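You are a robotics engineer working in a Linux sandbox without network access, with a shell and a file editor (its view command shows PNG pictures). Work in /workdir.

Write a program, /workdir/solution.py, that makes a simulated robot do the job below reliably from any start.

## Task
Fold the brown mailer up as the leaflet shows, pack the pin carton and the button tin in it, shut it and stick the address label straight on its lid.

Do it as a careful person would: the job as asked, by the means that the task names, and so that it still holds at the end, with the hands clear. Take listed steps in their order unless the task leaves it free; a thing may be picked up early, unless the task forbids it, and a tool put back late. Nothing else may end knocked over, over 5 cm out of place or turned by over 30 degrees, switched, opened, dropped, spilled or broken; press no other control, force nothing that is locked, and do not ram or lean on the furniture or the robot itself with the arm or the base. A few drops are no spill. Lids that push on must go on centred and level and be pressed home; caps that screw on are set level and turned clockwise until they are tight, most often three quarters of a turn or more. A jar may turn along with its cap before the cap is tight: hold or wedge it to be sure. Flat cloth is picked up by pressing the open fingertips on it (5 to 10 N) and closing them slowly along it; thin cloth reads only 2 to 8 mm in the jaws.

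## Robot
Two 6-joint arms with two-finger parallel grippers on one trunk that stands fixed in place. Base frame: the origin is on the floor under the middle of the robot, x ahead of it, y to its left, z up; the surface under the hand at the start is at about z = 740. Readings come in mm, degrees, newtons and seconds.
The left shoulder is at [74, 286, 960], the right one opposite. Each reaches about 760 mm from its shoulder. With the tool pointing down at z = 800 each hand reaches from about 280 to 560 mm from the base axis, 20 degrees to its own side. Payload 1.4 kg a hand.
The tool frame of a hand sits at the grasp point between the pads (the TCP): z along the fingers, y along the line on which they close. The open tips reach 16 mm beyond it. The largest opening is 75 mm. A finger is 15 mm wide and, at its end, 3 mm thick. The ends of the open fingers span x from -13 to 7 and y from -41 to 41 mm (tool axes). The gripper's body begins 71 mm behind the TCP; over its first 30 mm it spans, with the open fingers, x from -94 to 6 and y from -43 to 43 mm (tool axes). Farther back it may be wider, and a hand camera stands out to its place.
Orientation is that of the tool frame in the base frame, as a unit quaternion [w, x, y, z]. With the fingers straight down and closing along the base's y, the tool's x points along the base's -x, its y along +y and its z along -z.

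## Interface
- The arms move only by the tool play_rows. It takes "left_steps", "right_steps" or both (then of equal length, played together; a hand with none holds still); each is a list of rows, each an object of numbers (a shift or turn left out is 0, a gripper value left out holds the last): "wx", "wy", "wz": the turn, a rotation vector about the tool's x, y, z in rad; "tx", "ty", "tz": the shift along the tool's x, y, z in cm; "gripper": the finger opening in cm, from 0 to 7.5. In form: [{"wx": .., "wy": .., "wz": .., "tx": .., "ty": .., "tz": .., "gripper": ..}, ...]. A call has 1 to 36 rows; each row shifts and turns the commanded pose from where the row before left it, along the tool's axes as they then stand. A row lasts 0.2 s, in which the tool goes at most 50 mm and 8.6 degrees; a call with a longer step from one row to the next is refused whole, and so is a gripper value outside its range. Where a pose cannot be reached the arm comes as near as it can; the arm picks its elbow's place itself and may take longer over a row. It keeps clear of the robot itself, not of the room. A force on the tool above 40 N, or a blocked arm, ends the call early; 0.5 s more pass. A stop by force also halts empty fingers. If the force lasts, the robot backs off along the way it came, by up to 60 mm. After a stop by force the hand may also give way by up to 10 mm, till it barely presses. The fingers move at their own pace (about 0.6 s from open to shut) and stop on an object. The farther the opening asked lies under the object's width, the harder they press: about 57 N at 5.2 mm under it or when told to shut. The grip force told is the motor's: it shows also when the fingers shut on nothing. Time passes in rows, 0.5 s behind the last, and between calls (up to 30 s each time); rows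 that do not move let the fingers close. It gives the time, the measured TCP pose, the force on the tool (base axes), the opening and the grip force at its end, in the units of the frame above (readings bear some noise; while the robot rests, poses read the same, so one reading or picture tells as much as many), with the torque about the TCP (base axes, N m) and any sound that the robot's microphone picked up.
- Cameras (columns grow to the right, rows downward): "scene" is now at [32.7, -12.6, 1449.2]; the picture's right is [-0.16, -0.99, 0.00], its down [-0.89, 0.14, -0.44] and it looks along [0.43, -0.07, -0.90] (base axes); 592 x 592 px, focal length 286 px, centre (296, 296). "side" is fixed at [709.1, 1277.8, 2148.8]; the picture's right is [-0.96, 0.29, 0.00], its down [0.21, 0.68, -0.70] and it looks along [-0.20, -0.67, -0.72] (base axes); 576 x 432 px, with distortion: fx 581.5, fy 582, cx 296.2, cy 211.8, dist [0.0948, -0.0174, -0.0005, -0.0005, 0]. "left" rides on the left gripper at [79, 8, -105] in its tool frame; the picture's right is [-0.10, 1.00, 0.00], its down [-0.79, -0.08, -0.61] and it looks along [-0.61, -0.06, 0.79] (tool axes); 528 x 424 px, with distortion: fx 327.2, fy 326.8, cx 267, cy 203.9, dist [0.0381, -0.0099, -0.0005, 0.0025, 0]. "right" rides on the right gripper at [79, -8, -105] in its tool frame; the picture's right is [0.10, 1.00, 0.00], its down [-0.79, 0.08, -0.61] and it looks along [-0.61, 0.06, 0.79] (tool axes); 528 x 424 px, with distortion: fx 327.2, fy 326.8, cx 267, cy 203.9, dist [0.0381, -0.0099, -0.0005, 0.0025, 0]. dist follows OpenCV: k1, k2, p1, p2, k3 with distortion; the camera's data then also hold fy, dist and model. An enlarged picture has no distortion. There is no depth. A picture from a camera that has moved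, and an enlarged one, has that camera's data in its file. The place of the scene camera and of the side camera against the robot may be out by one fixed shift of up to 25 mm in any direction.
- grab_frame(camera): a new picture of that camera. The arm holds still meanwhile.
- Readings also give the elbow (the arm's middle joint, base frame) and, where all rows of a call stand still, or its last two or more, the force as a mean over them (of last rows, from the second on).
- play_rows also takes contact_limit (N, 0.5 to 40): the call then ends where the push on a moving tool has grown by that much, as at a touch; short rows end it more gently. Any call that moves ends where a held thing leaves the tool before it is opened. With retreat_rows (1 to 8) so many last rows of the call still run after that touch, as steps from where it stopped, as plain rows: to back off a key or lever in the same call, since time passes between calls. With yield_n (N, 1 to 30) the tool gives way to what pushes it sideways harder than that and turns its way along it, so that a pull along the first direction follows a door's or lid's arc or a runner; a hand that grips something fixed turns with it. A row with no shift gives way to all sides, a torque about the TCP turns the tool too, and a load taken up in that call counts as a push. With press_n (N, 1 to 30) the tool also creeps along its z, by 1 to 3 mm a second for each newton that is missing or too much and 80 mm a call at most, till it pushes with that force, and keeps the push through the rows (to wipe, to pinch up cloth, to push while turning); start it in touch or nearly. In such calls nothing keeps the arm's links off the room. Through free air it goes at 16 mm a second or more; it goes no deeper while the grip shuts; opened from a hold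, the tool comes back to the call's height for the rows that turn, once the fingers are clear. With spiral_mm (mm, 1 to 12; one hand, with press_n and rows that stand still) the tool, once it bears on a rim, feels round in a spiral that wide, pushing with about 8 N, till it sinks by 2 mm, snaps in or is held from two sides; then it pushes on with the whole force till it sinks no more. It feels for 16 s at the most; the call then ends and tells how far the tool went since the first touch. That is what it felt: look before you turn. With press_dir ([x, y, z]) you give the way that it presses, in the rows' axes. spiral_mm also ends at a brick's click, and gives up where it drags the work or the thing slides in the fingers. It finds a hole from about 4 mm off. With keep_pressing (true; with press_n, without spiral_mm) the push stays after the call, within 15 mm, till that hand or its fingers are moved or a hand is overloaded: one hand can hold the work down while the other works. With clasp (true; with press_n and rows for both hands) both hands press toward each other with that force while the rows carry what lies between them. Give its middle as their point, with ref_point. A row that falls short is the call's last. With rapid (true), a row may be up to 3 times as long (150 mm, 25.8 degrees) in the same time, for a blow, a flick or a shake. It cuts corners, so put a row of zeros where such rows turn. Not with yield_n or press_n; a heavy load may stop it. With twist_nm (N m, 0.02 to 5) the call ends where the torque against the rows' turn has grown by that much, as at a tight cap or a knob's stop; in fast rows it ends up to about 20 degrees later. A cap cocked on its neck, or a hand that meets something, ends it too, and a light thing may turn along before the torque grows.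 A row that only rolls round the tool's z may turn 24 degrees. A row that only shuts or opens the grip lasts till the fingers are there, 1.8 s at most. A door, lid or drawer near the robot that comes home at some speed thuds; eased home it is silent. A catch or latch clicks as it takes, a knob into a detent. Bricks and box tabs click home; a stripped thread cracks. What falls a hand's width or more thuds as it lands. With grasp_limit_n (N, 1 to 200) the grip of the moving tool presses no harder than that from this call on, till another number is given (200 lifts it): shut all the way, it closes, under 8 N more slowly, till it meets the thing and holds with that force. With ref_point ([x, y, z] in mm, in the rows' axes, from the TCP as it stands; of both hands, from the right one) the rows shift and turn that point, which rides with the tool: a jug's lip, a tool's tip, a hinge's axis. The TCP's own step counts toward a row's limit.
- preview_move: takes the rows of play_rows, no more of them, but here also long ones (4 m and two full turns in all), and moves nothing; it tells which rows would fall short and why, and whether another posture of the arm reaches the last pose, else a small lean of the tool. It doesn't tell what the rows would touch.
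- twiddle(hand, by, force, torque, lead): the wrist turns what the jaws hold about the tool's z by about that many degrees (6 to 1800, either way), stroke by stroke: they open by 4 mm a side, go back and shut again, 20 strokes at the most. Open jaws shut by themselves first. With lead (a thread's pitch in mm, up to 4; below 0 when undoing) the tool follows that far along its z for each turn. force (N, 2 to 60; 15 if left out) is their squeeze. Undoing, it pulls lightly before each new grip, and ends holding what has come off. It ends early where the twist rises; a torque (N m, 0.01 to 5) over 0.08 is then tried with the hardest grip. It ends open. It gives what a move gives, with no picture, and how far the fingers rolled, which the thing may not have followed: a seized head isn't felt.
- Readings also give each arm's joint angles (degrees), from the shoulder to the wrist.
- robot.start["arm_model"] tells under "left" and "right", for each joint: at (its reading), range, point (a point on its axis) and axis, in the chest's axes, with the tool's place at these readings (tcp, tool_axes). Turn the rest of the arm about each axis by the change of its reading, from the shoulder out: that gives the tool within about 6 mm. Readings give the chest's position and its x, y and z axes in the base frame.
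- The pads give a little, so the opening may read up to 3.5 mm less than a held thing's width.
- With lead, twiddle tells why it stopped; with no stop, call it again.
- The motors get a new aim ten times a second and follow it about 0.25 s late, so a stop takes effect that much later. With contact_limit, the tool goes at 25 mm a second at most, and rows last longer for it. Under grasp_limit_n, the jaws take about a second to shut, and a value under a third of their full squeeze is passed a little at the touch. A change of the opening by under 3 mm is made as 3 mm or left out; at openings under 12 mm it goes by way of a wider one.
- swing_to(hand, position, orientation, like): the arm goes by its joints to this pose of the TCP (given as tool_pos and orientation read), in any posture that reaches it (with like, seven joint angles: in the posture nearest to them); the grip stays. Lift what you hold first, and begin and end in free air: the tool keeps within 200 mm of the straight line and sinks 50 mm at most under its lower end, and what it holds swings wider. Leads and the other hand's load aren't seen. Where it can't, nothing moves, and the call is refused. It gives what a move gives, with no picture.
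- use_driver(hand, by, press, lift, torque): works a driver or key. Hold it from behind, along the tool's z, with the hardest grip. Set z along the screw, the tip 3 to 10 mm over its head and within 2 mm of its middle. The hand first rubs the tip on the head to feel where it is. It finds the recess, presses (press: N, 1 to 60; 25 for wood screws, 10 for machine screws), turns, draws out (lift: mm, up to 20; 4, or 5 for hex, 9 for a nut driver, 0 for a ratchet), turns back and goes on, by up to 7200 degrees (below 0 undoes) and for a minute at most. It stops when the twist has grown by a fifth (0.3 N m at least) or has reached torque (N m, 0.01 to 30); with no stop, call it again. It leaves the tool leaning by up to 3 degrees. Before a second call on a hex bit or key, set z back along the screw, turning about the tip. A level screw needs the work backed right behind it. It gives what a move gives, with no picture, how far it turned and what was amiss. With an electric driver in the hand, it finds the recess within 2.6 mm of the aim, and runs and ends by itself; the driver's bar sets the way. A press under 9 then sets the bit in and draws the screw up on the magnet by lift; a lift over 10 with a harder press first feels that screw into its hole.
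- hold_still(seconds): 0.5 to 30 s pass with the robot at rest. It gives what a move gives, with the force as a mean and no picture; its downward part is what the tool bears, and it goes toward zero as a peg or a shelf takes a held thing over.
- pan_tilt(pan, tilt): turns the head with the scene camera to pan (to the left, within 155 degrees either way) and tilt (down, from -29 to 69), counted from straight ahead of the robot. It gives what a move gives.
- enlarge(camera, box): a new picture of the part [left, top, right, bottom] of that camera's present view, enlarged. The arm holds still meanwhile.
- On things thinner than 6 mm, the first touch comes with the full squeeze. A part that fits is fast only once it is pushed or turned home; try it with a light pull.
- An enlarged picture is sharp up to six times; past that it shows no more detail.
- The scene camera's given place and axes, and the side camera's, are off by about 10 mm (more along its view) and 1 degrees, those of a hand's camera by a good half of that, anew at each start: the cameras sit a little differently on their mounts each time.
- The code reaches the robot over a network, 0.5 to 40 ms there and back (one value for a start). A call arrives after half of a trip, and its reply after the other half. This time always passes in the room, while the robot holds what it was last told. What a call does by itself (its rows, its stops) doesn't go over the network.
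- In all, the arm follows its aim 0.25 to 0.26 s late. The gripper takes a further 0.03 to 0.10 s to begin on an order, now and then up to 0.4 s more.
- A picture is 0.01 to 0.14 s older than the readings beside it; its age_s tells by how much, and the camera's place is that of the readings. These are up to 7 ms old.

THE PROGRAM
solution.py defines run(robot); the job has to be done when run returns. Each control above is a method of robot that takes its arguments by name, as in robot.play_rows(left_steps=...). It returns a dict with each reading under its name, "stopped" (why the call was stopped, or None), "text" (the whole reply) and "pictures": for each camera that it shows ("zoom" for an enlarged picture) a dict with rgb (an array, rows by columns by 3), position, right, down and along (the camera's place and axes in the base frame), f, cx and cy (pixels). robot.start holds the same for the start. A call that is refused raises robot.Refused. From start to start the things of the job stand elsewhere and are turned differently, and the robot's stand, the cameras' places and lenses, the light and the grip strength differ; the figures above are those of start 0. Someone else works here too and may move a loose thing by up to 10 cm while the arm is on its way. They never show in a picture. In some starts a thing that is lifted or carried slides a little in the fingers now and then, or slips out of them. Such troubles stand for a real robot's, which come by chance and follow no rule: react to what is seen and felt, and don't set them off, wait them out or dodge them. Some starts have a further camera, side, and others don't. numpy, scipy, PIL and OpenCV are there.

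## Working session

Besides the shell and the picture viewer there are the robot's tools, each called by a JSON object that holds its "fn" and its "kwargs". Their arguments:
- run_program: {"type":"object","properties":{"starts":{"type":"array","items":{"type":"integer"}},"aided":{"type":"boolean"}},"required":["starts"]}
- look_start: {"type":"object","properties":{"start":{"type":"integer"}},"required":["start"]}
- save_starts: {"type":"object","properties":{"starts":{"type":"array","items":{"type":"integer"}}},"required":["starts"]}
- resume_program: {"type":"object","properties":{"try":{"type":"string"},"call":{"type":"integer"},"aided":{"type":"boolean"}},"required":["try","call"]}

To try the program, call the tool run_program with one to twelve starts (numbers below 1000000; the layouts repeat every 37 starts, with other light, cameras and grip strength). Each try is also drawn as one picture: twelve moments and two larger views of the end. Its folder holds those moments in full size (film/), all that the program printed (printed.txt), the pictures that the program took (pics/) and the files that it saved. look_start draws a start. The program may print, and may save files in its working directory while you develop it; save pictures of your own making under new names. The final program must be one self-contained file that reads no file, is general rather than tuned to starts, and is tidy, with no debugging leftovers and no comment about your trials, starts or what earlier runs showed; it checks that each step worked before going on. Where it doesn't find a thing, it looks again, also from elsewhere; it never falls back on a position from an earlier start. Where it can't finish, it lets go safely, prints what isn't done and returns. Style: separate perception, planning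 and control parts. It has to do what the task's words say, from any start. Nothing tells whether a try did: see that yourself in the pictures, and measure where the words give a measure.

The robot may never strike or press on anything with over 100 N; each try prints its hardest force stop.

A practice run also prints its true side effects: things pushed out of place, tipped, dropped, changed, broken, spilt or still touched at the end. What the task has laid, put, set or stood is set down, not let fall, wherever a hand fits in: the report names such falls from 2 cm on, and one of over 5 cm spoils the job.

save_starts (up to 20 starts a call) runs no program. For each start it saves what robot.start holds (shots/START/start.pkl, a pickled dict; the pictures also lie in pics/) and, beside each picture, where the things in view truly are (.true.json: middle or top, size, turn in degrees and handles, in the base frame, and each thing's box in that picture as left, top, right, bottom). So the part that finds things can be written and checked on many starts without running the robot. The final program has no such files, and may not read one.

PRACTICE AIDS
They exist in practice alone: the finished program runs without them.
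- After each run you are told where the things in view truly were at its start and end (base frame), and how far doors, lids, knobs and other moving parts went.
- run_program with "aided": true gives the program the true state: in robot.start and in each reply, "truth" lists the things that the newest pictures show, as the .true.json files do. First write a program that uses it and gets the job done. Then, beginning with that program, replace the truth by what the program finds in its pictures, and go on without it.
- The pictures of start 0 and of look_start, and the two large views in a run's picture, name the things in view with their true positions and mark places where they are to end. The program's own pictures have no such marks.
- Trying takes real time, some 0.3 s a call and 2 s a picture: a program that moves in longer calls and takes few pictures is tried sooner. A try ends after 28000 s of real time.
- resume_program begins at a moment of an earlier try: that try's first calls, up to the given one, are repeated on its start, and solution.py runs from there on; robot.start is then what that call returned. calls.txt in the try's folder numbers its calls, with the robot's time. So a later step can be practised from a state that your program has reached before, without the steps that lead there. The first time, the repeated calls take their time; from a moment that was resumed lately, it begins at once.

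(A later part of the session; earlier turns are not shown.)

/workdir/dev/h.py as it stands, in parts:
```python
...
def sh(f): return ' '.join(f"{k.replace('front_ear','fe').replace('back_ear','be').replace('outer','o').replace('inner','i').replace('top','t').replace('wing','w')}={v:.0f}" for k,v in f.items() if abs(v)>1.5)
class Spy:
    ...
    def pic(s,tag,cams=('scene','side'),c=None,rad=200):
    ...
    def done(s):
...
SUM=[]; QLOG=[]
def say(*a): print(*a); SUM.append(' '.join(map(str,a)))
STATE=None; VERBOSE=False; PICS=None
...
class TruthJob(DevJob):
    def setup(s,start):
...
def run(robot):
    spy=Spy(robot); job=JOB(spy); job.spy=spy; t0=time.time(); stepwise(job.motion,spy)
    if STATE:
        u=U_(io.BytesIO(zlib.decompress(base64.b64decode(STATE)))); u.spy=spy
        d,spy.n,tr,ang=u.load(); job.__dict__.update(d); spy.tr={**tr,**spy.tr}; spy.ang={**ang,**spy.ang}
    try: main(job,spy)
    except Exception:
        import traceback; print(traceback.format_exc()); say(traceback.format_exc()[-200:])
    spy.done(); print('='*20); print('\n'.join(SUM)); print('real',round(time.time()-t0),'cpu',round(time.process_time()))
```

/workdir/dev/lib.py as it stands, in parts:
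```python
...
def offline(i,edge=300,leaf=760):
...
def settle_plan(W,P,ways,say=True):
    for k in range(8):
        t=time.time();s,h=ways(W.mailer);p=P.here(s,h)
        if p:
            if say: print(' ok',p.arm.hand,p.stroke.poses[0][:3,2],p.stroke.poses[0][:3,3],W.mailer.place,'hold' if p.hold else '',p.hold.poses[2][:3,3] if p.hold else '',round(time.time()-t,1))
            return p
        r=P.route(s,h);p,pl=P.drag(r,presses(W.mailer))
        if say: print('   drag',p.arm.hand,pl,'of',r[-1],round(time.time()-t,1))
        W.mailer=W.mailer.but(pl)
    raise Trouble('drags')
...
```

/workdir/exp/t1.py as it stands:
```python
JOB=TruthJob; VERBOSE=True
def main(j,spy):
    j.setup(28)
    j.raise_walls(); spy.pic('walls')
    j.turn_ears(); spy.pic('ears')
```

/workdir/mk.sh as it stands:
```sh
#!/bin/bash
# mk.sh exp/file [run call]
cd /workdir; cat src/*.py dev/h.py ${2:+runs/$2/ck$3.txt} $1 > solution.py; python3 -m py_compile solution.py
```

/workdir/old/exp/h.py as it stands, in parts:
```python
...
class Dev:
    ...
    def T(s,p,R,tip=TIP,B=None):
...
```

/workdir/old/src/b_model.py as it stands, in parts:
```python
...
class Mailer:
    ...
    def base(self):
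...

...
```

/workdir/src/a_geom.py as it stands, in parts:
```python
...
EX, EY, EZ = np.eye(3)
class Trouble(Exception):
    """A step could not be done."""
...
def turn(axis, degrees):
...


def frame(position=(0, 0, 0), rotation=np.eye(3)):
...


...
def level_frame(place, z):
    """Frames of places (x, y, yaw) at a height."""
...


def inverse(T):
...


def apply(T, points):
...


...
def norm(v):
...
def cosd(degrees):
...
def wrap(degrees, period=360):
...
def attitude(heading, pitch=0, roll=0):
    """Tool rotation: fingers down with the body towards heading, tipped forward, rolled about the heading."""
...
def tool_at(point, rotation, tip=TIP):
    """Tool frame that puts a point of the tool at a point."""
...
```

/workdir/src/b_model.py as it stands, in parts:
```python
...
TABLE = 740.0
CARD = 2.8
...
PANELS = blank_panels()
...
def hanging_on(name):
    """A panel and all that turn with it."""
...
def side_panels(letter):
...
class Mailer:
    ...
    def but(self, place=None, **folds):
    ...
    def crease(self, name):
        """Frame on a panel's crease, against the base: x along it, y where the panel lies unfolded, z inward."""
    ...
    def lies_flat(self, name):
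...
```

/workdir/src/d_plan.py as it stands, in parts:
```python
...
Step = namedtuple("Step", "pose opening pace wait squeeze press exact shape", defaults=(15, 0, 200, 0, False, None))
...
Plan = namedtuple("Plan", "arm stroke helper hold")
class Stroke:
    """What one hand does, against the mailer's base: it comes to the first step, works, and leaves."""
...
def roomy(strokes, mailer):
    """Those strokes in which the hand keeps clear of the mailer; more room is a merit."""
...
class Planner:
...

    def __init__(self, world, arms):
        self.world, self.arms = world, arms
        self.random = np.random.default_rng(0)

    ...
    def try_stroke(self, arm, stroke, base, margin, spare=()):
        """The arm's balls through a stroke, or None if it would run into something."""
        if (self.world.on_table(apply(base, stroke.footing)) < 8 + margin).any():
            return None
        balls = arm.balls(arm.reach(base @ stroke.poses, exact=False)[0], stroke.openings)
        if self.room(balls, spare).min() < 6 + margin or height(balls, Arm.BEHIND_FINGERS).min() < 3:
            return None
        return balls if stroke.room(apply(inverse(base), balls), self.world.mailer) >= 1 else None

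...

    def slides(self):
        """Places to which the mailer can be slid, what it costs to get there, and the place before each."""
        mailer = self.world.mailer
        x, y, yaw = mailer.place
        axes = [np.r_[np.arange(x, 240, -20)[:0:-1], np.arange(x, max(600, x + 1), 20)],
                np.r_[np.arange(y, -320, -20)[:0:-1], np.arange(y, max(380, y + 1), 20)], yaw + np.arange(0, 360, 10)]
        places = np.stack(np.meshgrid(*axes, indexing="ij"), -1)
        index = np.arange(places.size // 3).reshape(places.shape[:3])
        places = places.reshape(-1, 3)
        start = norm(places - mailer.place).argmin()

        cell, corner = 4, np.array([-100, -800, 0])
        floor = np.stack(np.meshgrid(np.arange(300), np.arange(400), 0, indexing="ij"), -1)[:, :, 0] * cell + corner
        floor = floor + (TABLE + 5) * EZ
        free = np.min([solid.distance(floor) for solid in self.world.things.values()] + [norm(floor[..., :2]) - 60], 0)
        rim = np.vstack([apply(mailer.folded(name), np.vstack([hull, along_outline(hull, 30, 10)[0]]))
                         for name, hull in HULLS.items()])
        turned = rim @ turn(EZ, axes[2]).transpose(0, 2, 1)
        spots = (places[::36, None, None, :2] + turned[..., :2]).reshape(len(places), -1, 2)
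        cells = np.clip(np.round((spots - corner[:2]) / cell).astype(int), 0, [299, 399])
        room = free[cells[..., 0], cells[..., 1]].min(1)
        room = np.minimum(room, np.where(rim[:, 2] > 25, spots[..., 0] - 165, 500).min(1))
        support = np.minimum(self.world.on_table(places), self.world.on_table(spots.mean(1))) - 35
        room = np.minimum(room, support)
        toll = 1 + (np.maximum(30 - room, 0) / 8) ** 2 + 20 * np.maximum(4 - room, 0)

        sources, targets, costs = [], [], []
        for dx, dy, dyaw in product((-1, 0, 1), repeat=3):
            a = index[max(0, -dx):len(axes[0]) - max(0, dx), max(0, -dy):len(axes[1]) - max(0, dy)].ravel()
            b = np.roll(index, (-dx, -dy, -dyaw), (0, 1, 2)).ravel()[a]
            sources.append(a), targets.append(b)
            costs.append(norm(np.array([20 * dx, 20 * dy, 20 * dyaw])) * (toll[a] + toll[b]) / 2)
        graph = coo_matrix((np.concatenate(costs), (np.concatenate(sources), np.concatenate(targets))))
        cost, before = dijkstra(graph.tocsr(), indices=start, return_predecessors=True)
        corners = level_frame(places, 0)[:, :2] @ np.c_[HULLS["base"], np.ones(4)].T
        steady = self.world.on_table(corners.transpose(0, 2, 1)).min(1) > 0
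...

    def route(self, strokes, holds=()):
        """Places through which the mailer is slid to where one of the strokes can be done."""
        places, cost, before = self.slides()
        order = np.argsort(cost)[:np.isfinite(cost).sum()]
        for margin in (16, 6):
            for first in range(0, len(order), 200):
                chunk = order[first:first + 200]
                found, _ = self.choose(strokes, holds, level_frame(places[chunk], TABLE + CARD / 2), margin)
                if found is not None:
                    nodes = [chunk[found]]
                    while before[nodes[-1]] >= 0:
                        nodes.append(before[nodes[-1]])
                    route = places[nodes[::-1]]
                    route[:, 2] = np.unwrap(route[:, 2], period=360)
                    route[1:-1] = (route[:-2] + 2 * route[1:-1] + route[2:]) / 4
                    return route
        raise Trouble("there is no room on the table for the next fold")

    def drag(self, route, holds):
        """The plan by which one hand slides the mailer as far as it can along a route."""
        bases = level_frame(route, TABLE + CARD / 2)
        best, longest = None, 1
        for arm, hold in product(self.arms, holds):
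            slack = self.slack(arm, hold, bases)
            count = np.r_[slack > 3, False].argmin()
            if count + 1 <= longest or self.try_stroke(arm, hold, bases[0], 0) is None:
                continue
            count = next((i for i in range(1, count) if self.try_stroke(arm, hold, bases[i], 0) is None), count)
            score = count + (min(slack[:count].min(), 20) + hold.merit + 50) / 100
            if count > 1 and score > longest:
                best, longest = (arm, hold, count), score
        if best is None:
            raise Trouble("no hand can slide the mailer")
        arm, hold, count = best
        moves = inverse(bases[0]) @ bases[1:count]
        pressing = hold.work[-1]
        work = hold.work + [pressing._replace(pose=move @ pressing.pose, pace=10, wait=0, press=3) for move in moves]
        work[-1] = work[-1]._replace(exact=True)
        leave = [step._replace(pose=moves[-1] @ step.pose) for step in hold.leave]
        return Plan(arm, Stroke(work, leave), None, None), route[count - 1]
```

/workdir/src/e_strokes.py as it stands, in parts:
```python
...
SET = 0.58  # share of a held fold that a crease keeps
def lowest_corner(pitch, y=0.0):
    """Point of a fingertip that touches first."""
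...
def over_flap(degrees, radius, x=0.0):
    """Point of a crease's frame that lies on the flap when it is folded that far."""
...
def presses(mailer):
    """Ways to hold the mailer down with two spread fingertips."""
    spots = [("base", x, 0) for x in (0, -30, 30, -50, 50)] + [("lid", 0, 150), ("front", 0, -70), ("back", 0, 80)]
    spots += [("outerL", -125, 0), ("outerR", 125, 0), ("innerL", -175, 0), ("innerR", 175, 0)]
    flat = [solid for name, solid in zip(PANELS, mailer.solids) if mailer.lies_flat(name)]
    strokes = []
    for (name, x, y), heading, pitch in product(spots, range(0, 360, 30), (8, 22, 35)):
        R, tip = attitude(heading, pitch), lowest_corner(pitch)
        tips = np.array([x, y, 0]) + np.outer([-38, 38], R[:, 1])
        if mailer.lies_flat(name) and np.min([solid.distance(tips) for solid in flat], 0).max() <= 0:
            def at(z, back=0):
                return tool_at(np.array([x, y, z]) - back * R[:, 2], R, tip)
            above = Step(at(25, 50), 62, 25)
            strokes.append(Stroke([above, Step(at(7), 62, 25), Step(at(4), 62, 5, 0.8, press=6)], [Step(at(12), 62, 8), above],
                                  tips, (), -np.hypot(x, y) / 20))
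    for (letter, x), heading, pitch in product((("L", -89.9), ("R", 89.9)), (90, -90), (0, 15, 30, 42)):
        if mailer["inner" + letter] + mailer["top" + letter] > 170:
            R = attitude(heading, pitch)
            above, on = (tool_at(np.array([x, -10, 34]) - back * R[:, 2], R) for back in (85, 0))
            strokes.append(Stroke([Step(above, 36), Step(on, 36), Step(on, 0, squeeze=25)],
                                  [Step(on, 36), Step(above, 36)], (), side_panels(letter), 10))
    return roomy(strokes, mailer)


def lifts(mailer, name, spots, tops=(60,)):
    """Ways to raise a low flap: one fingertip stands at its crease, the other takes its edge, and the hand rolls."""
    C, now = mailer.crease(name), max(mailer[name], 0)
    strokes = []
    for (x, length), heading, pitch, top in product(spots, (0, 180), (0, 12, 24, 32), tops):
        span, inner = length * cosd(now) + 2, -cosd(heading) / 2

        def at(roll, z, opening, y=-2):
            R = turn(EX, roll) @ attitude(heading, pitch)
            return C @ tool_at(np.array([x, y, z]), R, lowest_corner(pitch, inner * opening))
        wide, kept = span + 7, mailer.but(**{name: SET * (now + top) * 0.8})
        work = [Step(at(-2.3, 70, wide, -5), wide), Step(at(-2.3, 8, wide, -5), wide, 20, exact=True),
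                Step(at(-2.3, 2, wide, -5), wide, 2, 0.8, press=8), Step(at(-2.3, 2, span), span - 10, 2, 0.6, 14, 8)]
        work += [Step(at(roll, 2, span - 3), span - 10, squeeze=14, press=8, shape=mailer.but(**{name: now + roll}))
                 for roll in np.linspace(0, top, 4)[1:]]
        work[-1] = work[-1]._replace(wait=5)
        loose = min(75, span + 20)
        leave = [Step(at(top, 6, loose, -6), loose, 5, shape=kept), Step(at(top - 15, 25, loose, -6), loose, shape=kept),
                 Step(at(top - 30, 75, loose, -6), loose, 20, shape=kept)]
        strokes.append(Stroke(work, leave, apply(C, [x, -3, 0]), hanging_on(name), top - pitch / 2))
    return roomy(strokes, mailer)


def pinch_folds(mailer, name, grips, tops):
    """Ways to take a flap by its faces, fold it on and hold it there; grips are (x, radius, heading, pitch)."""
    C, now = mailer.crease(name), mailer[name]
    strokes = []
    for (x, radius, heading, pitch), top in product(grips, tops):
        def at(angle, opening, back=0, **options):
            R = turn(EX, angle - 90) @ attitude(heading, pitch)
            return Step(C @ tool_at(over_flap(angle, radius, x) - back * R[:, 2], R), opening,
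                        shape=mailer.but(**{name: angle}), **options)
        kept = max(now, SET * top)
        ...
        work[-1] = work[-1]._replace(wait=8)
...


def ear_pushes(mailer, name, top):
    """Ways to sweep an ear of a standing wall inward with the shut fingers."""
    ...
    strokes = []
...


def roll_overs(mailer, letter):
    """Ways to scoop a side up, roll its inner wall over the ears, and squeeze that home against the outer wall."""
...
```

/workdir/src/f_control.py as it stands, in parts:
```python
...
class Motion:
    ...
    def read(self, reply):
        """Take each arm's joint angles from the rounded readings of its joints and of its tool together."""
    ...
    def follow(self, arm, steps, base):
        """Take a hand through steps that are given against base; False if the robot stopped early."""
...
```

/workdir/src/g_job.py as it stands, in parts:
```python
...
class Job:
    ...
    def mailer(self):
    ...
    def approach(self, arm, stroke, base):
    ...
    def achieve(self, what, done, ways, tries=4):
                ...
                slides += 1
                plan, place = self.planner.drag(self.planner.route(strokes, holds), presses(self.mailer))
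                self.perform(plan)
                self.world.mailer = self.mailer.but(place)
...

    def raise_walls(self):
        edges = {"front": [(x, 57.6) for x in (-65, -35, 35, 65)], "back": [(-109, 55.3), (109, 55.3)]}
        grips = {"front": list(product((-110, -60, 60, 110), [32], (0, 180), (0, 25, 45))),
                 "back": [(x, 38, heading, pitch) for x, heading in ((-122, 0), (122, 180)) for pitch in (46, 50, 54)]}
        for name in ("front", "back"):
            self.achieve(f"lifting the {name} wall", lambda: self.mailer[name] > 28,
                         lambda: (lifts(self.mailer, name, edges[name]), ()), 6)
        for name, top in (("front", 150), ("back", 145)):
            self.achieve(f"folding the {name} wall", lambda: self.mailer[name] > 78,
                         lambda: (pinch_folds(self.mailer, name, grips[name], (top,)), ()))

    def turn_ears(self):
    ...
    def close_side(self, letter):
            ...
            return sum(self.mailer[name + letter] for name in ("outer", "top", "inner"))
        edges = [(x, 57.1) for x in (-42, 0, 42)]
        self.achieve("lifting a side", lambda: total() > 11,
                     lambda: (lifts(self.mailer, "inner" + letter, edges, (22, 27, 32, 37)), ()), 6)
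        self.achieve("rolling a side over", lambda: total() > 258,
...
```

{"fn": "run_program", "kwargs": {"starts": [28,1], "aided": true}}

```text
start 28: the program ran to its end; ended at 148 s after 75 calls; force stops 0; side effects: none; picture: runs/033_start28/film.png
truly, at the start (base frame, mm): brown mailer middle [403.0, -1.0, 741.0], turned -98.0 degrees; pin carton middle [676.0, 223.0, 748.0], turned -140.0 degrees; brown mailer inside top [406.0, -2.0, 743.0], turned -98.0 degrees; button tin middle [388.0, 336.0, 748.0], turned 18.0 degrees; address label middle [608.0, -337.0, 815.0], turned -78.0 degrees; brown mailer right front ear middle [307.0, -103.0, 741.0], turned to -0.0 degrees (shut 90.0, open 0.0); brown mailer left front ear middle [337.0, 122.0, 741.0], turned to -0.0 degrees (shut 90.0, open 0.0); brown mailer right outer wall middle [386.0, -123.0, 741.0], turned to -0.0 degrees (shut 90.0, open 0.0); brown mailer left wall top middle [423.0, 152.0, 741.0], turned to 0.0 degrees (shut 90.0, open 0.0); brown mailer left inner wall middle [427.0, 184.0, 741.0], turned to 0.0 degrees (shut 90.0, open 0.0); brown mailer left outer wall middle [419.0, 120.0, 741.0], turned to -0.0 degrees (shut 90.0, open 0.0); brown mailer right wall top middle [382.0, -155.0, 741.0], turned to 0.0 degrees (shut 90.0, open 0.0); brown mailer front wall middle [321.0, 10.0, 741.0], turned to -0.0 degrees (shut 90.0, open 0.0); brown mailer right inner wall middle [378.0, -186.0, 741.0], turned to 0.0 degrees (shut 90.0, open 0.0); brown mailer right back ear middle [468.0, -125.0, 741.0], turned to 0.0 degrees (shut 90.0, open 0.0); brown mailer left back ear middle [498.0, 101.0, 741.0], turned to 0.0 degrees (shut 90.0, open 0.0)
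truly, at the end (base frame, mm): brown mailer middle [400.0, 2.0, 742.0], turned -95.0 degrees; pin carton middle [676.0, 223.0, 748.0], turned -140.0 degrees; brown mailer inside top [404.0, 2.0, 743.0], turned -95.0 degrees; button tin middle [388.0, 336.0, 748.0], turned 18.0 degrees; address label middle [608.0, -337.0, 815.0], turned -78.0 degrees; brown mailer left inner wall middle [417.0, 187.0, 747.0], turned to 11.3 degrees (shut 90.0, open 0.0); brown mailer left wall top middle [414.0, 156.0, 742.0], turned to 0.1 degrees (shut 90.0, open 0.0); brown mailer left outer wall middle [411.0, 124.0, 742.0], turned to 0.1 degrees (shut 90.0, open 0.0); brown mailer left front ear middle [329.0, 123.0, 742.0], turned to 0.0 degrees (shut 90.0, open 0.0); brown mailer left back ear middle [491.0, 108.0, 742.0], turned to 0.0 degrees (shut 90.0, open 0.0); brown mailer left lid wing middle [573.0, 90.0, 742.0], turned to 0.0 degrees (shut 90.0, open 0.0); brown mailer front wall middle [317.0, 10.0, 742.0], turned to 0.0 degrees (shut 90.0, open 0.0); brown mailer back wall middle [482.0, -6.0, 742.0], turned to -0.0 degrees (shut 90.0, open 0.0); brown mailer lid middle [563.0, -13.0, 742.0], turned to 0.0 degrees (shut 90.0, open 0.0); brown mailer right outer wall middle [388.0, -120.0, 742.0], turned to 0.5 degrees (shut 90.0, open 0.0); brown mailer right front ear middle [308.0, -103.0, 742.0], turned to 0.0 degrees (shut 90.0, open 0.0)
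truly, parts that move: brown mailer right front ear turns from 90 (shut) to 0 (open) degrees: -0 at the start, -0 to -0 on the way, 0 at the end; brown mailer left front ear turns from 90 (shut) to 0 (open) degrees: -0 at the start, -0 to -0 on the way, 0 at the end; brown mailer right outer wall turns from 90 (shut) to 0 (open) degrees: -0 at the start, -0.1 to 0.6 on the way, 0.5 at the end; brown mailer left wall top turns from 90 (shut) to 0 (open) degrees: 0 at the start, -0.9 to 2.6 on the way, 0.1 at the end; brown mailer left inner wall turns from 90 (shut) to 0 (open) degrees: 0 at the start, 0 to 28.4 on the way, 11.3 at the end; brown mailer left outer wall turns from 90 (shut) to 0 (open) degrees: -0 at the start, -0.1 to 0.2 on the way, 0.1 at the end; brown mailer right wall top turns from 90 (shut) to 0 (open) degrees: 0 at the start, -0.7 to 6.9 on the way, 0.1 at the end; brown mailer front wall turns from 90 (shut) to 0 (open) degrees: -0 at the start, -0 to -0 on the way, 0 at the end
r p10 r-2.3 F5 s14 a0=0: [-5.7 1. ][61.3 -1.6] F9 [3.9 1.5][54.1 -0.3] F6 w50/5 <1> w50/4 <9> w50/4 <16>
l p0 r-3.6 F5 s14 a0=0: [-4.7 2. ][62.2 -2.1] F8 [5.9 0.5][55.6 -2.5] F9 w50/1 <0> w50/0 <0> w50/0 <0>
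l p0 r-2.3 F12 s14 a0=0: [-5.1 0.2][61.6 -2.7] F15 [-1.4 0.2][54.6 -2.1] F11 w56/8 <1> w54/10 <11> w52/15 <22>
l p0 r-3.6 F12 s5 a0=5: [-4. 1.1][63.2 -2.7] F13 [-0.1 0. ][54.3 -2.8] F14 w54/6 <5> w54/5 <16> w54/3 <26>
r p10 r-2.3 F8 s14 a0=3: [-4.3 1. ][62.4 -1.5] F12 [3.5 1. ][54.3 -0.6] F11 w51/10 <4> w50/8 <14> w50/8 <22>
r p10 r-3.6 F12 s9 a0=7: [-4.6 1.1][62. -3.] F14 [0.1 0.4][54.1 -2.6] F10 w54/8 <7> w54/6 <18> w52/12 <29>
l p0 r-3.6 F8 s9 a0=7: [-5.2 2. ][61.3 -2. ] F11 [2. 1.][53.1 -1.8] F10 w51/10 <8> w51/8 <19> w51/8 <28>
====================

real 146 cpu 1

start 1: the program ran to its end; ended at 173 s after 90 calls; force stops 0; side effects: none; picture: runs/033_start1/film.png
truly, at the start (base frame, mm): brown mailer middle [483.0, -1.0, 741.0], turned 78.0 degrees; pin carton middle [509.0, 314.0, 748.0], turned -84.0 degrees; brown mailer inside top [479.0, 0.0, 743.0], turned 78.0 degrees; button tin middle [382.0, 321.0, 748.0], turned 32.0 degrees; address label middle [576.0, -236.0, 815.0], turned -57.0 degrees; brown mailer left inner wall middle [444.0, -183.0, 741.0], turned to 0.0 degrees (shut 90.0, open 0.0); brown mailer left wall top middle [451.0, -152.0, 741.0], turned to 0.0 degrees (shut 90.0, open 0.0); brown mailer left back ear middle [380.0, -95.0, 741.0], turned to 0.0 degrees (shut 90.0, open 0.0); brown mailer left outer wall middle [458.0, -120.0, 741.0], turned to -0.0 degrees (shut 90.0, open 0.0); brown mailer left lid wing middle [300.0, -67.0, 741.0], turned to 0.0 degrees (shut 90.0, open 0.0); label feeder middle [610.0, -214.0, 777.0], turned -57.0 degrees
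truly, at the end (base frame, mm): brown mailer middle [492.0, 23.0, 742.0], turned 81.0 degrees; pin carton middle [509.0, 314.0, 748.0], turned -84.0 degrees; brown mailer inside top [488.0, 24.0, 743.0], turned 81.0 degrees; button tin middle [382.0, 321.0, 748.0], turned 32.0 degrees; address label middle [576.0, -236.0, 815.0], turned -57.0 degrees; brown mailer left inner wall middle [462.0, -161.0, 744.0], turned to 5.5 degrees (shut 90.0, open 0.0); brown mailer left wall top middle [467.0, -129.0, 742.0], turned to -1.2 degrees (shut 90.0, open 0.0); brown mailer left outer wall middle [472.0, -98.0, 742.0], turned to 0.1 degrees (shut 90.0, open 0.0); brown mailer left back ear middle [393.0, -76.0, 742.0], turned to 0.0 degrees (shut 90.0, open 0.0); brown mailer left front ear middle [555.0, -102.0, 742.0], turned to 0.0 degrees (shut 90.0, open 0.0); label feeder middle [610.0, -214.0, 777.0], turned -57.0 degrees; brown mailer left lid wing middle [313.0, -52.0, 742.0], turned to 0.0 degrees (shut 90.0, open 0.0); brown mailer back wall middle [410.0, 37.0, 742.0], turned to -0.0 degrees (shut 90.0, open 0.0); brown mailer front wall middle [574.0, 10.0, 742.0], turned to 0.0 degrees (shut 90.0, open 0.0); brown mailer lid middle [329.0, 49.0, 742.0], turned to 0.0 degrees (shut 90.0, open 0.0); brown mailer tuck flap middle [253.0, 62.0, 742.0], turned to -0.0 degrees (shut 90.0, open 0.0)
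truly, parts that move: brown mailer left inner wall turns from 90 (shut) to 0 (open) degrees: 0 at the start, 0 to 22.8 on the way, 5.5 at the end; brown mailer left wall top turns from 90 (shut) to 0 (open) degrees: 0 at the start, -2.9 to 1.6 on the way, -1.2 at the end; brown mailer left back ear turns from 90 (shut) to 0 (open) degrees: 0 at the start, 0 to 0 on the way, 0 at the end; brown mailer left outer wall turns from 90 (shut) to 0 (open) degrees: -0 at the start, -0.1 to 0.2 on the way, 0.1 at the end; brown mailer left lid wing turns from 90 (shut) to 0 (open) degrees: 0 at the start, 0 to 0 on the way, 0 at the end; brown mailer right lid wing turns from 90 (shut) to 0 (open) degrees: 0 at the start, 0 to 0 on the way, 0 at the end; brown mailer right back ear turns from 90 (shut) to 0 (open) degrees: 0 at the start, 0 to 0 on the way, 0 at the end; brown mailer right inner wall turns from 90 (shut) to 0 (open) degrees: 0 at the start, 0 to 24.1 on the way, 8.9 at the end
l p0 r-2.3 F5 s5 a0=0: [-4.2 0.8][62.3 -2. ] F10 [0.6 0.5][53.5 -1.7] F8 w53/4 <0> w50/6 <10> w50/5 <16>
l p10 r-3.6 F12 s5 a0=3: [-4.4 0.1][62.1 -3.8] F15 [ 0.6 -1. ][54.3 -3.8] F14 w54/4 <2> w54/4 <12> w53/3 <22>
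l p0 r-2.3 F12 s5 a0=6: [-4.9 -0.1][61.4 -2.9] F16 [-5.2 -0.6][56.3 -3.1] F12 w62/4 <6> w56/6 <16> w56/4 <24>
r p20 r-3.6 F12 s5 a0=0: [-2.2 1.3][64.7 -1.9] F10 [1.6 0.4][58.3 -2.2] F9 w57/3 <0> w52/8 <11> w52/6 <22>
r p20 r-3.6 F5 s5 a0=5: [-4.6 3.2][62.6 -1. ] F5 [8. 1.9][57.4 -1.3] F4 w50/0 <6> w49/0 <3> w49/0 <3>
r p10 r-3.6 F8 s9 a0=5: [-4.6 3.6][62.2 -0.5] F9 [6.6 1.4][56.2 -0.9] F8 w50/2 <4> w50/2 <13> w49/0 <2>
r p20 r-3.6 F8 s14 a0=4: [-3.1 3.4][64.1 0. ] F6 [8.3 0.9][58.2 -1.2] F14 w50/2 <4> w50/2 <10> w50/0 <2>
r p20 r-3.6 F12 s9 a0=5: [-4.2 3.6][62.2 -0.5] F10 [5.9 0.7][55.4 -1.3] F16 w50/4 <4> w50/4 <12> w50/3 <23>
r p20 r-3.6 F8 s9 a0=5: [-4.8 3.8][62.1 -0.1] F8 [6.9 1.2][56.1 -1.1] F11 w49/2 <5> w50/2 <12> w49/0 <2>
====================

real 170 cpu 1
```

```bash
cd /workdir && python3 - <<'E'
p='src/e_strokes.py'; s=open(p).read()
a=s.index("    for (letter, x), heading, pitch in product"); b=s.index("def lifts")
s=s[:a]+'''    return roomy(strokes, mailer)


def side_grips(mailer):
    """Ways to hold the mailer by a finished side wall."""
    strokes = []
    for (letter, x), heading, pitch in product((("L", -89.9), ("R", 89.9)), (90, -90), (0, 15, 28, 40)):
        if mailer["inner" + letter] + mailer["top" + letter] > 170:
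            R = attitude(heading, pitch)
            above, on = (tool_at(np.array([x, -10, 34]) - back * R[:, 2], R) for back in (85, 0))
            strokes.append(Stroke([Step(above, 36), Step(on, 36), Step(on, 0, squeeze=25)],
                                  [Step(on, 36), Step(above, 36)], (), side_panels(letter), 10))
    return roomy(strokes, mailer)


def holds(mailer):
    return side_grips(mailer) + presses(mailer)


def handles(mailer):
    """Ways to take the mailer by a wall that is off the table."""
    strokes = side_grips(mailer)
    for name in GRIPS:
        if mailer[name] > 25 and mailer.lies_flat(PANELS[name][0]):
            strokes += pinch_folds(mailer, name, {max(mailer[name], 60), 90}, wait=0)
    return strokes


'''+s[b:]
s=s.replace('''keeps
''','''keeps
# Where along its crease, and how far out, a flat flap has a free edge.
EDGES = {"front": list(product((-65, -35, 35, 65), [57.6])), "back": [(-109, 55.3), (109, 55.3)],
         **dict.fromkeys(("innerL", "innerR"), list(product((-42, 0, 42), [57.1])))}
# Where along its crease and how far out a raised flap can be pinched, with the hand's heading and pitch.
GRIPS = {"front": list(product((-110, -55, 55, 110), [32], (0, 180), (0, 25, 45))),
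         "back": [(x, 38, heading, pitch) for x, heading in ((-122, 0), (122, 180)) for pitch in (46, 50, 54)],
         **dict.fromkeys(("innerL", "innerR"), list(product([0], [32], (0, 180), (0, 25, 45))))}
''')
s=s.replace("def lifts(mailer, name, spots, tops=(60,))","def lifts(mailer, name, tops)").replace("product(spots, (0, 180), (0, 12, 24, 32), tops)","product(EDGES[name], (0, 180), (0, 12, 22, 30), tops)")
a=s.index("        work = [Step(at(-2.3, 70"); b=s.index("        work[-1] = work[-1]._replace(wait=5)")
s=s[:a]+'''        work = [Step(at(-2.3, 60, wide, -5), wide), Step(at(-2.3, 7, wide, -5), wide, 20, exact=True),
                Step(at(-2.3, 2, wide, -5), wide, 3, 0.4, press=12), Step(at(-2.3, 2, span), span - 15, 3, 0.4, 6, 12)]
        work += [Step(at(roll, 2, span - 3), span - 15, 8, squeeze=6, press=12 - roll / 8,
                      shape=mailer.but(**{name: now + roll})) for roll in np.linspace(0, top, 4)[1:]]
'''+s[b:]
s=s.replace("wide, kept = span + 7, mailer.but(**{name: SET * (now + top) * 0.8})","wide, kept = span + 8, mailer.but(**{name: SET * (now + top)})").replace("opening, y=-2):","opening, y=-3):")
a=s.index("def pinch_folds"); b=s.index("def ear_pushes")
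s=s[:a]+'''def pinch_folds(mailer, name, tops, wait=8):
    """Ways to take a flap by its faces, fold it on, and hold it there while the crease takes its set."""
    C, now = mailer.crease(name), mailer[name]
    reach = 90 if any(abs(mailer[each]) > 15 for each in hanging_on(name)[1:] if "ear" in each) else 140
    strokes = []
    for top in tops:
        kept = max(now, SET * top)
        angles = np.r_[np.linspace(now, top, 9), np.linspace(top, kept if wait else top, 5)[1:]]
        shapes = [mailer.but(**{name: angle}) for angle in angles]
        for x, radius, heading, pitch in (grip for grip in GRIPS[name] if abs(grip[0]) < reach):
            def at(shape, opening, back=0, **options):
                R = turn(EX, shape[name] - 90) @ attitude(heading, pitch)
                spot = over_flap(shape[name], radius, x) - back * R[:, 2]
                return Step(C @ tool_at(spot, R), opening, shape=shape, **options)
            work = [at(mailer, 36, 70), at(mailer, 25, exact=True), at(mailer, 0, wait=0.2)]
            work += [at(shape, 0) for shape in shapes[1:8]] + [at(shapes[8], 0, wait=wait)]
            leave = [at(shape, 0) for shape in shapes[9:]] + [at(shapes[-1], 36, wait=0.2), at(shapes[-1], 36, 70)]
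            strokes.append(Stroke(work, leave, (), hanging_on(name), top / 2))
    return roomy(strokes, mailer)


'''+s[b:]
open(p,'w').write(s)

p='src/d_plan.py'; s=open(p).read()
s=s.replace("def slides(self):","def slides(self, turning):").replace("yaw + np.arange(0, 360, 10)]","\n                yaw + np.arange(0, 360 if turning else 1, 10)]").replace("places[::36,","places[::len(axes[2]),")
s=s.replace("product((-1, 0, 1), repeat=3)","product((-1, 0, 1), (-1, 0, 1), (-1, 0, 1) if turning else [0])")
s=s.replace("def route(self, strokes, holds=()):","def route(self, strokes, holds=(), turning=False):").replace("self.slides()","self.slides(turning)")
s=s.replace('''        order = np.argsort(cost)''','''        cost = cost + 2 * np.hypot(norm(places[:, :2] - self.HANDY[:2]), 2 * wrap(places[:, 2] - self.HANDY[2]))
        order = np.argsort(cost)''')
s=s.replace('''    def __init__(self, world, arms):''','''    HANDY = np.array([430, 0, -90])  # the place of the mailer that suits both hands best

    def __init__(self, world, arms):''')
s=s.replace('''        raise Trouble("there is no room on the table for the next fold")\n''','''        return None\n''')
s=s[:s.index("    def drag(")]+'''    def drag(self, route, grips):
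        """The plan by which one hand slides the mailer as far as it can along a route, and where that ends."""
        if route is None:
            return None
        bases = level_frame(route, TABLE + CARD / 2)
        best, longest = None, 2
        for arm, grip in product(self.arms, grips):
            carry = Stroke(grip.work[-1:], grip.leave, grip.footing, grip.touches)
            slack = np.minimum(self.slack(arm, carry, bases), self.slack(arm, grip, bases[:1]))
            count = np.r_[slack > 3, False].argmin()
            if count + 1 <= longest or self.try_stroke(arm, grip, bases[0], 0) is None:
                continue
            count = next((i for i in range(1, count) if self.try_stroke(arm, carry, bases[i], 0) is None), count)
            score = count + (min(slack[:count].min(), 20) + grip.merit + 50) / 200
            if score > longest:
                best, longest = (arm, grip, count), score
        if best is None:
            return None
        arm, grip, count = best
        holding = grip.work[-1]._replace(pace=10, wait=0, press=min(grip.work[-1].press, 4))
        moves = frame((0 if holding.press else 1.5) * EZ) @ inverse(bases[0]) @ bases[1:count]
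        work = grip.work + [holding._replace(pose=move @ holding.pose) for move in moves]
        work[-1] = work[-1]._replace(exact=bool(holding.press))
        leave = [step._replace(pose=moves[-1] @ step.pose) for step in grip.leave]
        return Plan(arm, Stroke(work, leave), None, None), route[count - 1]

    def shift(self, strokes, holds):
        """A drag that takes the mailer towards where one of the strokes can be done.

        Pressing fingertips can slide the mailer but not turn it; for that it is taken by a wall.
        """
        grips, pushes = handles(self.world.mailer), presses(self.world.mailer)
        if not grips:
            return self.drag(self.route(strokes, holds), pushes)
        route = self.route(strokes, holds, turning=True)
        return None if route is None else self.drag(route, grips) or self.drag(self.route(grips), pushes)
'''
open(p,'w').write(s)

p='src/g_job.py'; s=open(p).read()
s=s.replace('''                plan, place = self.planner.drag(self.planner.route(strokes, holds), presses(self.mailer))
''','''                drag = self.planner.shift(strokes, holds)
                if not drag:
                    raise Trouble("there is no room on the table for " + what)
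                plan, place = drag
''')
a=s.index("        edges = {"); b=s.index('        for name in ("front", "back"):')
s=s[:a]+s[b:]
s=s.replace("name, edges[name])","name, (60, 50))").replace("name, grips[name], (top,))","name, [top])").replace("presses(self.mailer)","holds(self.mailer)").replace("letter, edges, (22","letter, (22").replace("        edges = [(x, 57.1) for x in (-42, 0, 42)]\n","").replace("> 28","> 26")
open(p,'w').write(s)
s=open('dev/lib.py').read()
s=s.replace("r=P.route(s,h);p,pl=P.drag(r,presses(W.mailer))","p,pl=P.shift(s,h)").replace(",'of',r[-1]",",'press' if p.stroke.work[-1].press else 'grip'")
open('dev/lib.py','w').write(s)
E
cat > /tmp/a.py <<'E'
exec(open('/workdir/dev/lib.py').read())
W,P=offline(28,320)
seq=[(lambda m:(lifts(m,'front',(60,50)),()),dict(front=34)),
 (lambda m:(lifts(m,'back',(60,50)),()),dict(back=34)),(lambda m:(pinch_folds(m,'front',(150,)),()),dict(front=87)),(lambda m:(pinch_folds(m,'back',(145,)),()),dict(back=83))]
for e in ('back_earR','front_earR','back_earL','front_earL'): seq.append((lambda m,e=e:(ear_pushes(m,e,138),holds(m)),{e:78}))
for l in 'RL':
    seq.append((lambda m,l=l:(lifts(m,'inner'+l,(22,27,32)),()),{'inner'+l:16}))
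    seq.append((lambda m,l=l:(roll_overs(m,l),holds(m)),{'inner'+l:90,'top'+l:90,'outer'+l:90,'back_ear'+l:90,'front_ear'+l:90}))
for w,f in seq:
    t=time.time();n=[len(x) for x in w(W.mailer)];print(f,n,round(time.time()-t,1))
    try: p=n[0] and settle_plan(W,P,w)
    except Exception as e: print('FAIL',e)
    W.mailer=W.mailer.but(**f)
E
time python3 /tmp/a.py; ./mk.sh exp/t1.py
```

```text
{'front': 34} [64, 0] 0.3
 ok right [-0.5  0.  -0.9] [ 37.4 -83.5  75.7] [403.  -1. -98.]   0.3
{'back': 34} [32, 0] 0.2
 ok right [ 0. -0. -1.] [109.   82.3  74.7] [403.  -1. -98.]   0.2
{'front': 87} [20, 0] 0.2
   drag left [483.  -1. -98.] press 3.8
   drag left [ 443.  -21. -138.] grip 2.0
 ok right [-0.4  0.8 -0.5] [ -18.7 -145.1   61.5] [ 443.  -21. -138.]   0.2
{'back': 83} [6, 0] 0.0
   drag left [ 503.  -21. -148.] grip 1.8
 ok right [-0.8 -0.5 -0.4] [187.9 131.3  52.2] [ 503.  -21. -148.]   0.0
{'back_earR': 78} [7, 110] 0.7
 ok right [-0.8  0.  -0.6] [171.2  83.5  91.6] [ 503.  -21. -148.] hold [-30.   -3.9  20.8] 0.8
{'front_earR': 78} [49, 102] 0.7
 ok right [-0.4 -0.2 -0.9] [148.6 -70.8 109.8] [ 503.  -21. -148.] hold [-50.   -3.9  20.8] 0.8
{'back_earL': 78} [7, 99] 0.7
   drag right [443.  -1. -98.] grip 2.1
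 ok left [ 0.8  0.2 -0.6] [-169.8   72.8   91.6] [443.  -1. -98.] hold [30.   0.  21.3] 0.9
{'front_earL': 78} [49, 91] 0.7
 ok left [ 0.6  0.  -0.8] [-162.7  -81.5  102.7] [443.  -1. -98.] hold [30.   0.  21.3] 0.9
{'innerR': 16} [10, 0] 0.4
 ok right [-0.  0. -1.] [187.3 -42.   74.6] [443.  -1. -98.]   0.4
{'innerR': 90, 'topR': 90, 'outerR': 90, 'back_earR': 90, 'front_earR': 90} [3, 62] 0.3
 ok right [-0.6  0.4 -0.7] [254.1  -5.2  70.1] [443.  -1. -98.] hold [-175.     0.    21.3] 0.4
{'innerL': 16} [10, 0] 0.5
 ok left [ 0.   0.4 -0.9] [-187.3  -42.    75.9] [443.  -1. -98.]   0.5
{'innerL': 90, 'topL': 90, 'outerL': 90, 'back_earL': 90, 'front_earL': 90} [3, 35] 0.3
 ok left [ 0.6  0.4 -0.7] [-254.1   -5.2   70.1] [443.  -1. -98.] hold [ 89.9 -17.5  48.1] 0.3
real	0m20.860s
user	0m20.194s
sys	0m0.759s
```

```bash
cd /workdir && sed -i 's/(0, 12, 22, 30), tops/(0, 10, 20), tops/' src/e_strokes.py && cat > exp/t1.py <<'E'
JOB=TruthJob
def main(j,spy):
    if not STATE: j.setup(28)
    j.raise_walls(); spy.pic('walls')
    j.turn_ears(); spy.pic('ears')
    j.close_side('R'); spy.pic('R')
    j.close_side('L'); spy.pic('L')
E
python3 - <<'E'
p='/workdir/dev/h.py'; s=open(p).read()
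s=s.replace("print('='*20); print('\\n'.join(SUM)); ","").replace("print(traceback.format_exc()); say(traceback.format_exc()[-200:])","print(traceback.format_exc()[-400:] if 'Trouble' not in traceback.format_exc()[-100:] else traceback.format_exc()[-80:])")
open(p,'w').write(s)
E
./mk.sh exp/t1.py
```

```text
(no output)
```

{"fn": "run_program", "kwargs": {"starts": [28], "aided": true}}

```text
start 28: the program ran to its end; ended at 301 s after 110 calls; force stops 0; side effects: none; picture: runs/034_start28/film.png
truly, at the start (base frame, mm): brown mailer middle [403.0, -1.0, 741.0], turned -98.0 degrees; pin carton middle [676.0, 223.0, 748.0], turned -140.0 degrees; brown mailer inside top [406.0, -2.0, 743.0], turned -98.0 degrees; button tin middle [388.0, 336.0, 748.0], turned 18.0 degrees; address label middle [608.0, -337.0, 815.0], turned -78.0 degrees; brown mailer right front ear middle [307.0, -103.0, 741.0], turned to -0.0 degrees (shut 90.0, open 0.0); brown mailer left front ear middle [337.0, 122.0, 741.0], turned to -0.0 degrees (shut 90.0, open 0.0); brown mailer right outer wall middle [386.0, -123.0, 741.0], turned to -0.0 degrees (shut 90.0, open 0.0); brown mailer left wall top middle [423.0, 152.0, 741.0], turned to 0.0 degrees (shut 90.0, open 0.0); brown mailer left inner wall middle [427.0, 184.0, 741.0], turned to 0.0 degrees (shut 90.0, open 0.0); brown mailer left outer wall middle [419.0, 120.0, 741.0], turned to -0.0 degrees (shut 90.0, open 0.0); brown mailer right wall top middle [382.0, -155.0, 741.0], turned to 0.0 degrees (shut 90.0, open 0.0); brown mailer front wall middle [321.0, 10.0, 741.0], turned to -0.0 degrees (shut 90.0, open 0.0); brown mailer right inner wall middle [378.0, -186.0, 741.0], turned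 to 0.0 degrees (shut 90.0, open 0.0); brown mailer right back ear middle [468.0, -125.0, 741.0], turned to 0.0 degrees (shut 90.0, open 0.0); brown mailer left back ear middle [498.0, 101.0, 741.0], turned to 0.0 degrees (shut 90.0, open 0.0)
truly, at the end (base frame, mm): brown mailer middle [424.0, -16.0, 742.0], turned -99.0 degrees; pin carton middle [676.0, 223.0, 748.0], turned -140.0 degrees; brown mailer inside top [428.0, -17.0, 743.0], turned -99.0 degrees; button tin middle [388.0, 336.0, 748.0], turned 18.0 degrees; address label middle [608.0, -337.0, 815.0], turned -78.0 degrees; brown mailer right back ear middle [487.0, -141.0, 745.0], turned to 4.9 degrees (shut 90.0, open 0.0); brown mailer right outer wall middle [405.0, -137.0, 742.0], turned to 0.0 degrees (shut 90.0, open 0.0); brown mailer right wall top middle [400.0, -169.0, 742.0], turned to 0.3 degrees (shut 90.0, open 0.0); brown mailer right lid wing middle [571.0, -144.0, 746.0], turned to 0.9 degrees (shut 90.0, open 0.0); brown mailer right inner wall middle [395.0, -201.0, 742.0], turned to -0.0 degrees (shut 90.0, open 0.0); brown mailer back wall middle [506.0, -29.0, 743.0], turned to 2.6 degrees (shut 90.0, open 0.0); brown mailer right front ear middle [329.0, -116.0, 755.0], turned to -0.0 degrees (shut 90.0, open 0.0); brown mailer lid middle [587.0, -42.0, 746.0], turned to -0.4 degrees (shut 90.0, open 0.0); brown mailer front wall middle [346.0, -4.0, 756.0], turned to 28.9 degrees (shut 90.0, open 0.0); brown mailer tuck flap middle [663.0, -55.0, 749.0], turned to 0.3 degrees (shut 90.0, open 0.0); brown mailer left back ear middle [523.0, 83.0, 743.0], turned to -0.0 degrees (shut 90.0, open 0.0)
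truly, parts that move: brown mailer right front ear turns from 90 (shut) to 0 (open) degrees: -0 at the start, -0 to -0 on the way, -0 at the end; brown mailer left front ear turns from 90 (shut) to 0 (open) degrees: -0 at the start, -0 to -0 on the way, 0 at the end; brown mailer right outer wall turns from 90 (shut) to 0 (open) degrees: -0 at the start, -0 to 0.1 on the way, 0 at the end; brown mailer left wall top turns from 90 (shut) to 0 (open) degrees: 0 at the start, 0 to 0 on the way, -0 at the end; brown mailer left inner wall turns from 90 (shut) to 0 (open) degrees: 0 at the start, 0 to 0 on the way, 0 at the end; brown mailer left outer wall turns from 90 (shut) to 0 (open) degrees: -0 at the start, -0 to 0.2 on the way, 0.1 at the end; brown mailer right wall top turns from 90 (shut) to 0 (open) degrees: 0 at the start, 0 to 0.3 on the way, 0.3 at the end; brown mailer front wall turns from 90 (shut) to 0 (open) degrees: -0 at the start, -0 to 64.5 on the way, 28.9 at the end
  do right z=[-0.3  0.  -0.9] at=[ 64. -83.  76.] n=10  cpu=1
#13 t=36 [398.   0. -99.] front=4
  do right z=[-0.3  0.  -0.9] at=[ 64. -83.  76.] n=10  cpu=1
#25 t=66 [ 392.    0. -101.] front=7
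  do right z=[-0.3  0.  -0.9] at=[ 64. -83.  76.] n=10  cpu=1
#34 t=93 [ 389.    0. -102.] front=9
  do right z=[-0.3  0.  -0.9] at=[ 34. -83.  76.] n=10  cpu=2
#46 t=123 [ 390.    0. -103.] front=29
  do right z=[ 0. -0. -1.] at=[109.  82.  75.] n=10  cpu=2
#58 t=154 [ 396.   -2. -102.] front=29
  do right z=[ 0. -0. -1.] at=[109.  82.  75.] n=10  cpu=2
#67 t=182 [ 403.   -5. -102.] front=29
  do right z=[ 0. -0. -1.] at=[109.  82.  75.] n=10  cpu=2
#77 t=211 [ 408.   -8. -102.] front=29
  do right z=[ 0. -0. -1.] at=[109.  82.  75.] n=10  cpu=3
#88 t=241 [ 414.  -11. -101.] front=29 beR=3
  do right z=[ 0. -0. -1.] at=[109.  82.  75.] n=10  cpu=3
#98 t=270 [ 420.  -14. -100.] front=29 beR=4
  do right z=[ 0. -0. -1.] at=[109.  82.  75.] n=10  cpu=3
#110 t=301 [424. -16. -99.] front=29 back=3 beR=5
(what + " did not work")
<run_path>.Trouble: lifting the back wall did not work

real 336 cpu 3
```

```bash
cd /workdir && cat > exp/t4.py <<'E'
JOB=TruthJob
def main(j,spy):
    mo=j.motion; a=j.arms[1]
    for press,sq,x,y0 in ((12,6,109,-3),(12,12,109,-3),(12,12,100,-3)):
        m=j.world.mailer=spy.mailer(); B=m.base; name='back'; pitch=0; heading=180
        C=m.crease(name); span,inner=57.3,-cosd(heading)/2
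        def at(roll,z,opening,y=y0): return C@tool_at(np.array([x,y,z]),turn(EX,roll)@attitude(heading,pitch),lowest_corner(pitch,inner*opening))
        wide=span+8; r0=-2.3
        st=Stroke([Step(at(r0,40,wide,-5),wide),Step(at(r0,7,wide,-5),wide,exact=True),Step(at(r0,2,wide,-5),wide,3,.4,press=press),Step(at(r0,2,span),span-15,3,.4,sq,press)]+[Step(at(r,2,span-3),span-15,8,0,sq,press) for r in (4,10,18,28)],[Step(at(0,40,wide),wide)])
        j.approach(a,st,B); print(press,sq,x)
        for i,s in enumerate(st.work[1:]):
            mo.follow(a,[s],B); T=inverse(spy.mailer().base@C)@a.pose; r=mo.reply
            print(f" {apply(T,lowest_corner(pitch,inner*a.opening)).round(1)}{apply(T,lowest_corner(pitch,-inner*a.opening)).round(1)} F{(B[:3,:3].T@r[a.hand+'_ft_force']).round()} w{a.opening:.0f}/{r[a.hand+'_finger_force']:.0f}",sh(spy.seen))
            if i in (2,3,4,5): spy.pic(str(i),('side',),c=apply(B@C,[x,30,10]),rad=70)
        j.leave(a,st,B)
E
./mk.sh exp/t4.py 034_start28 46
```

```text
(no output)
```

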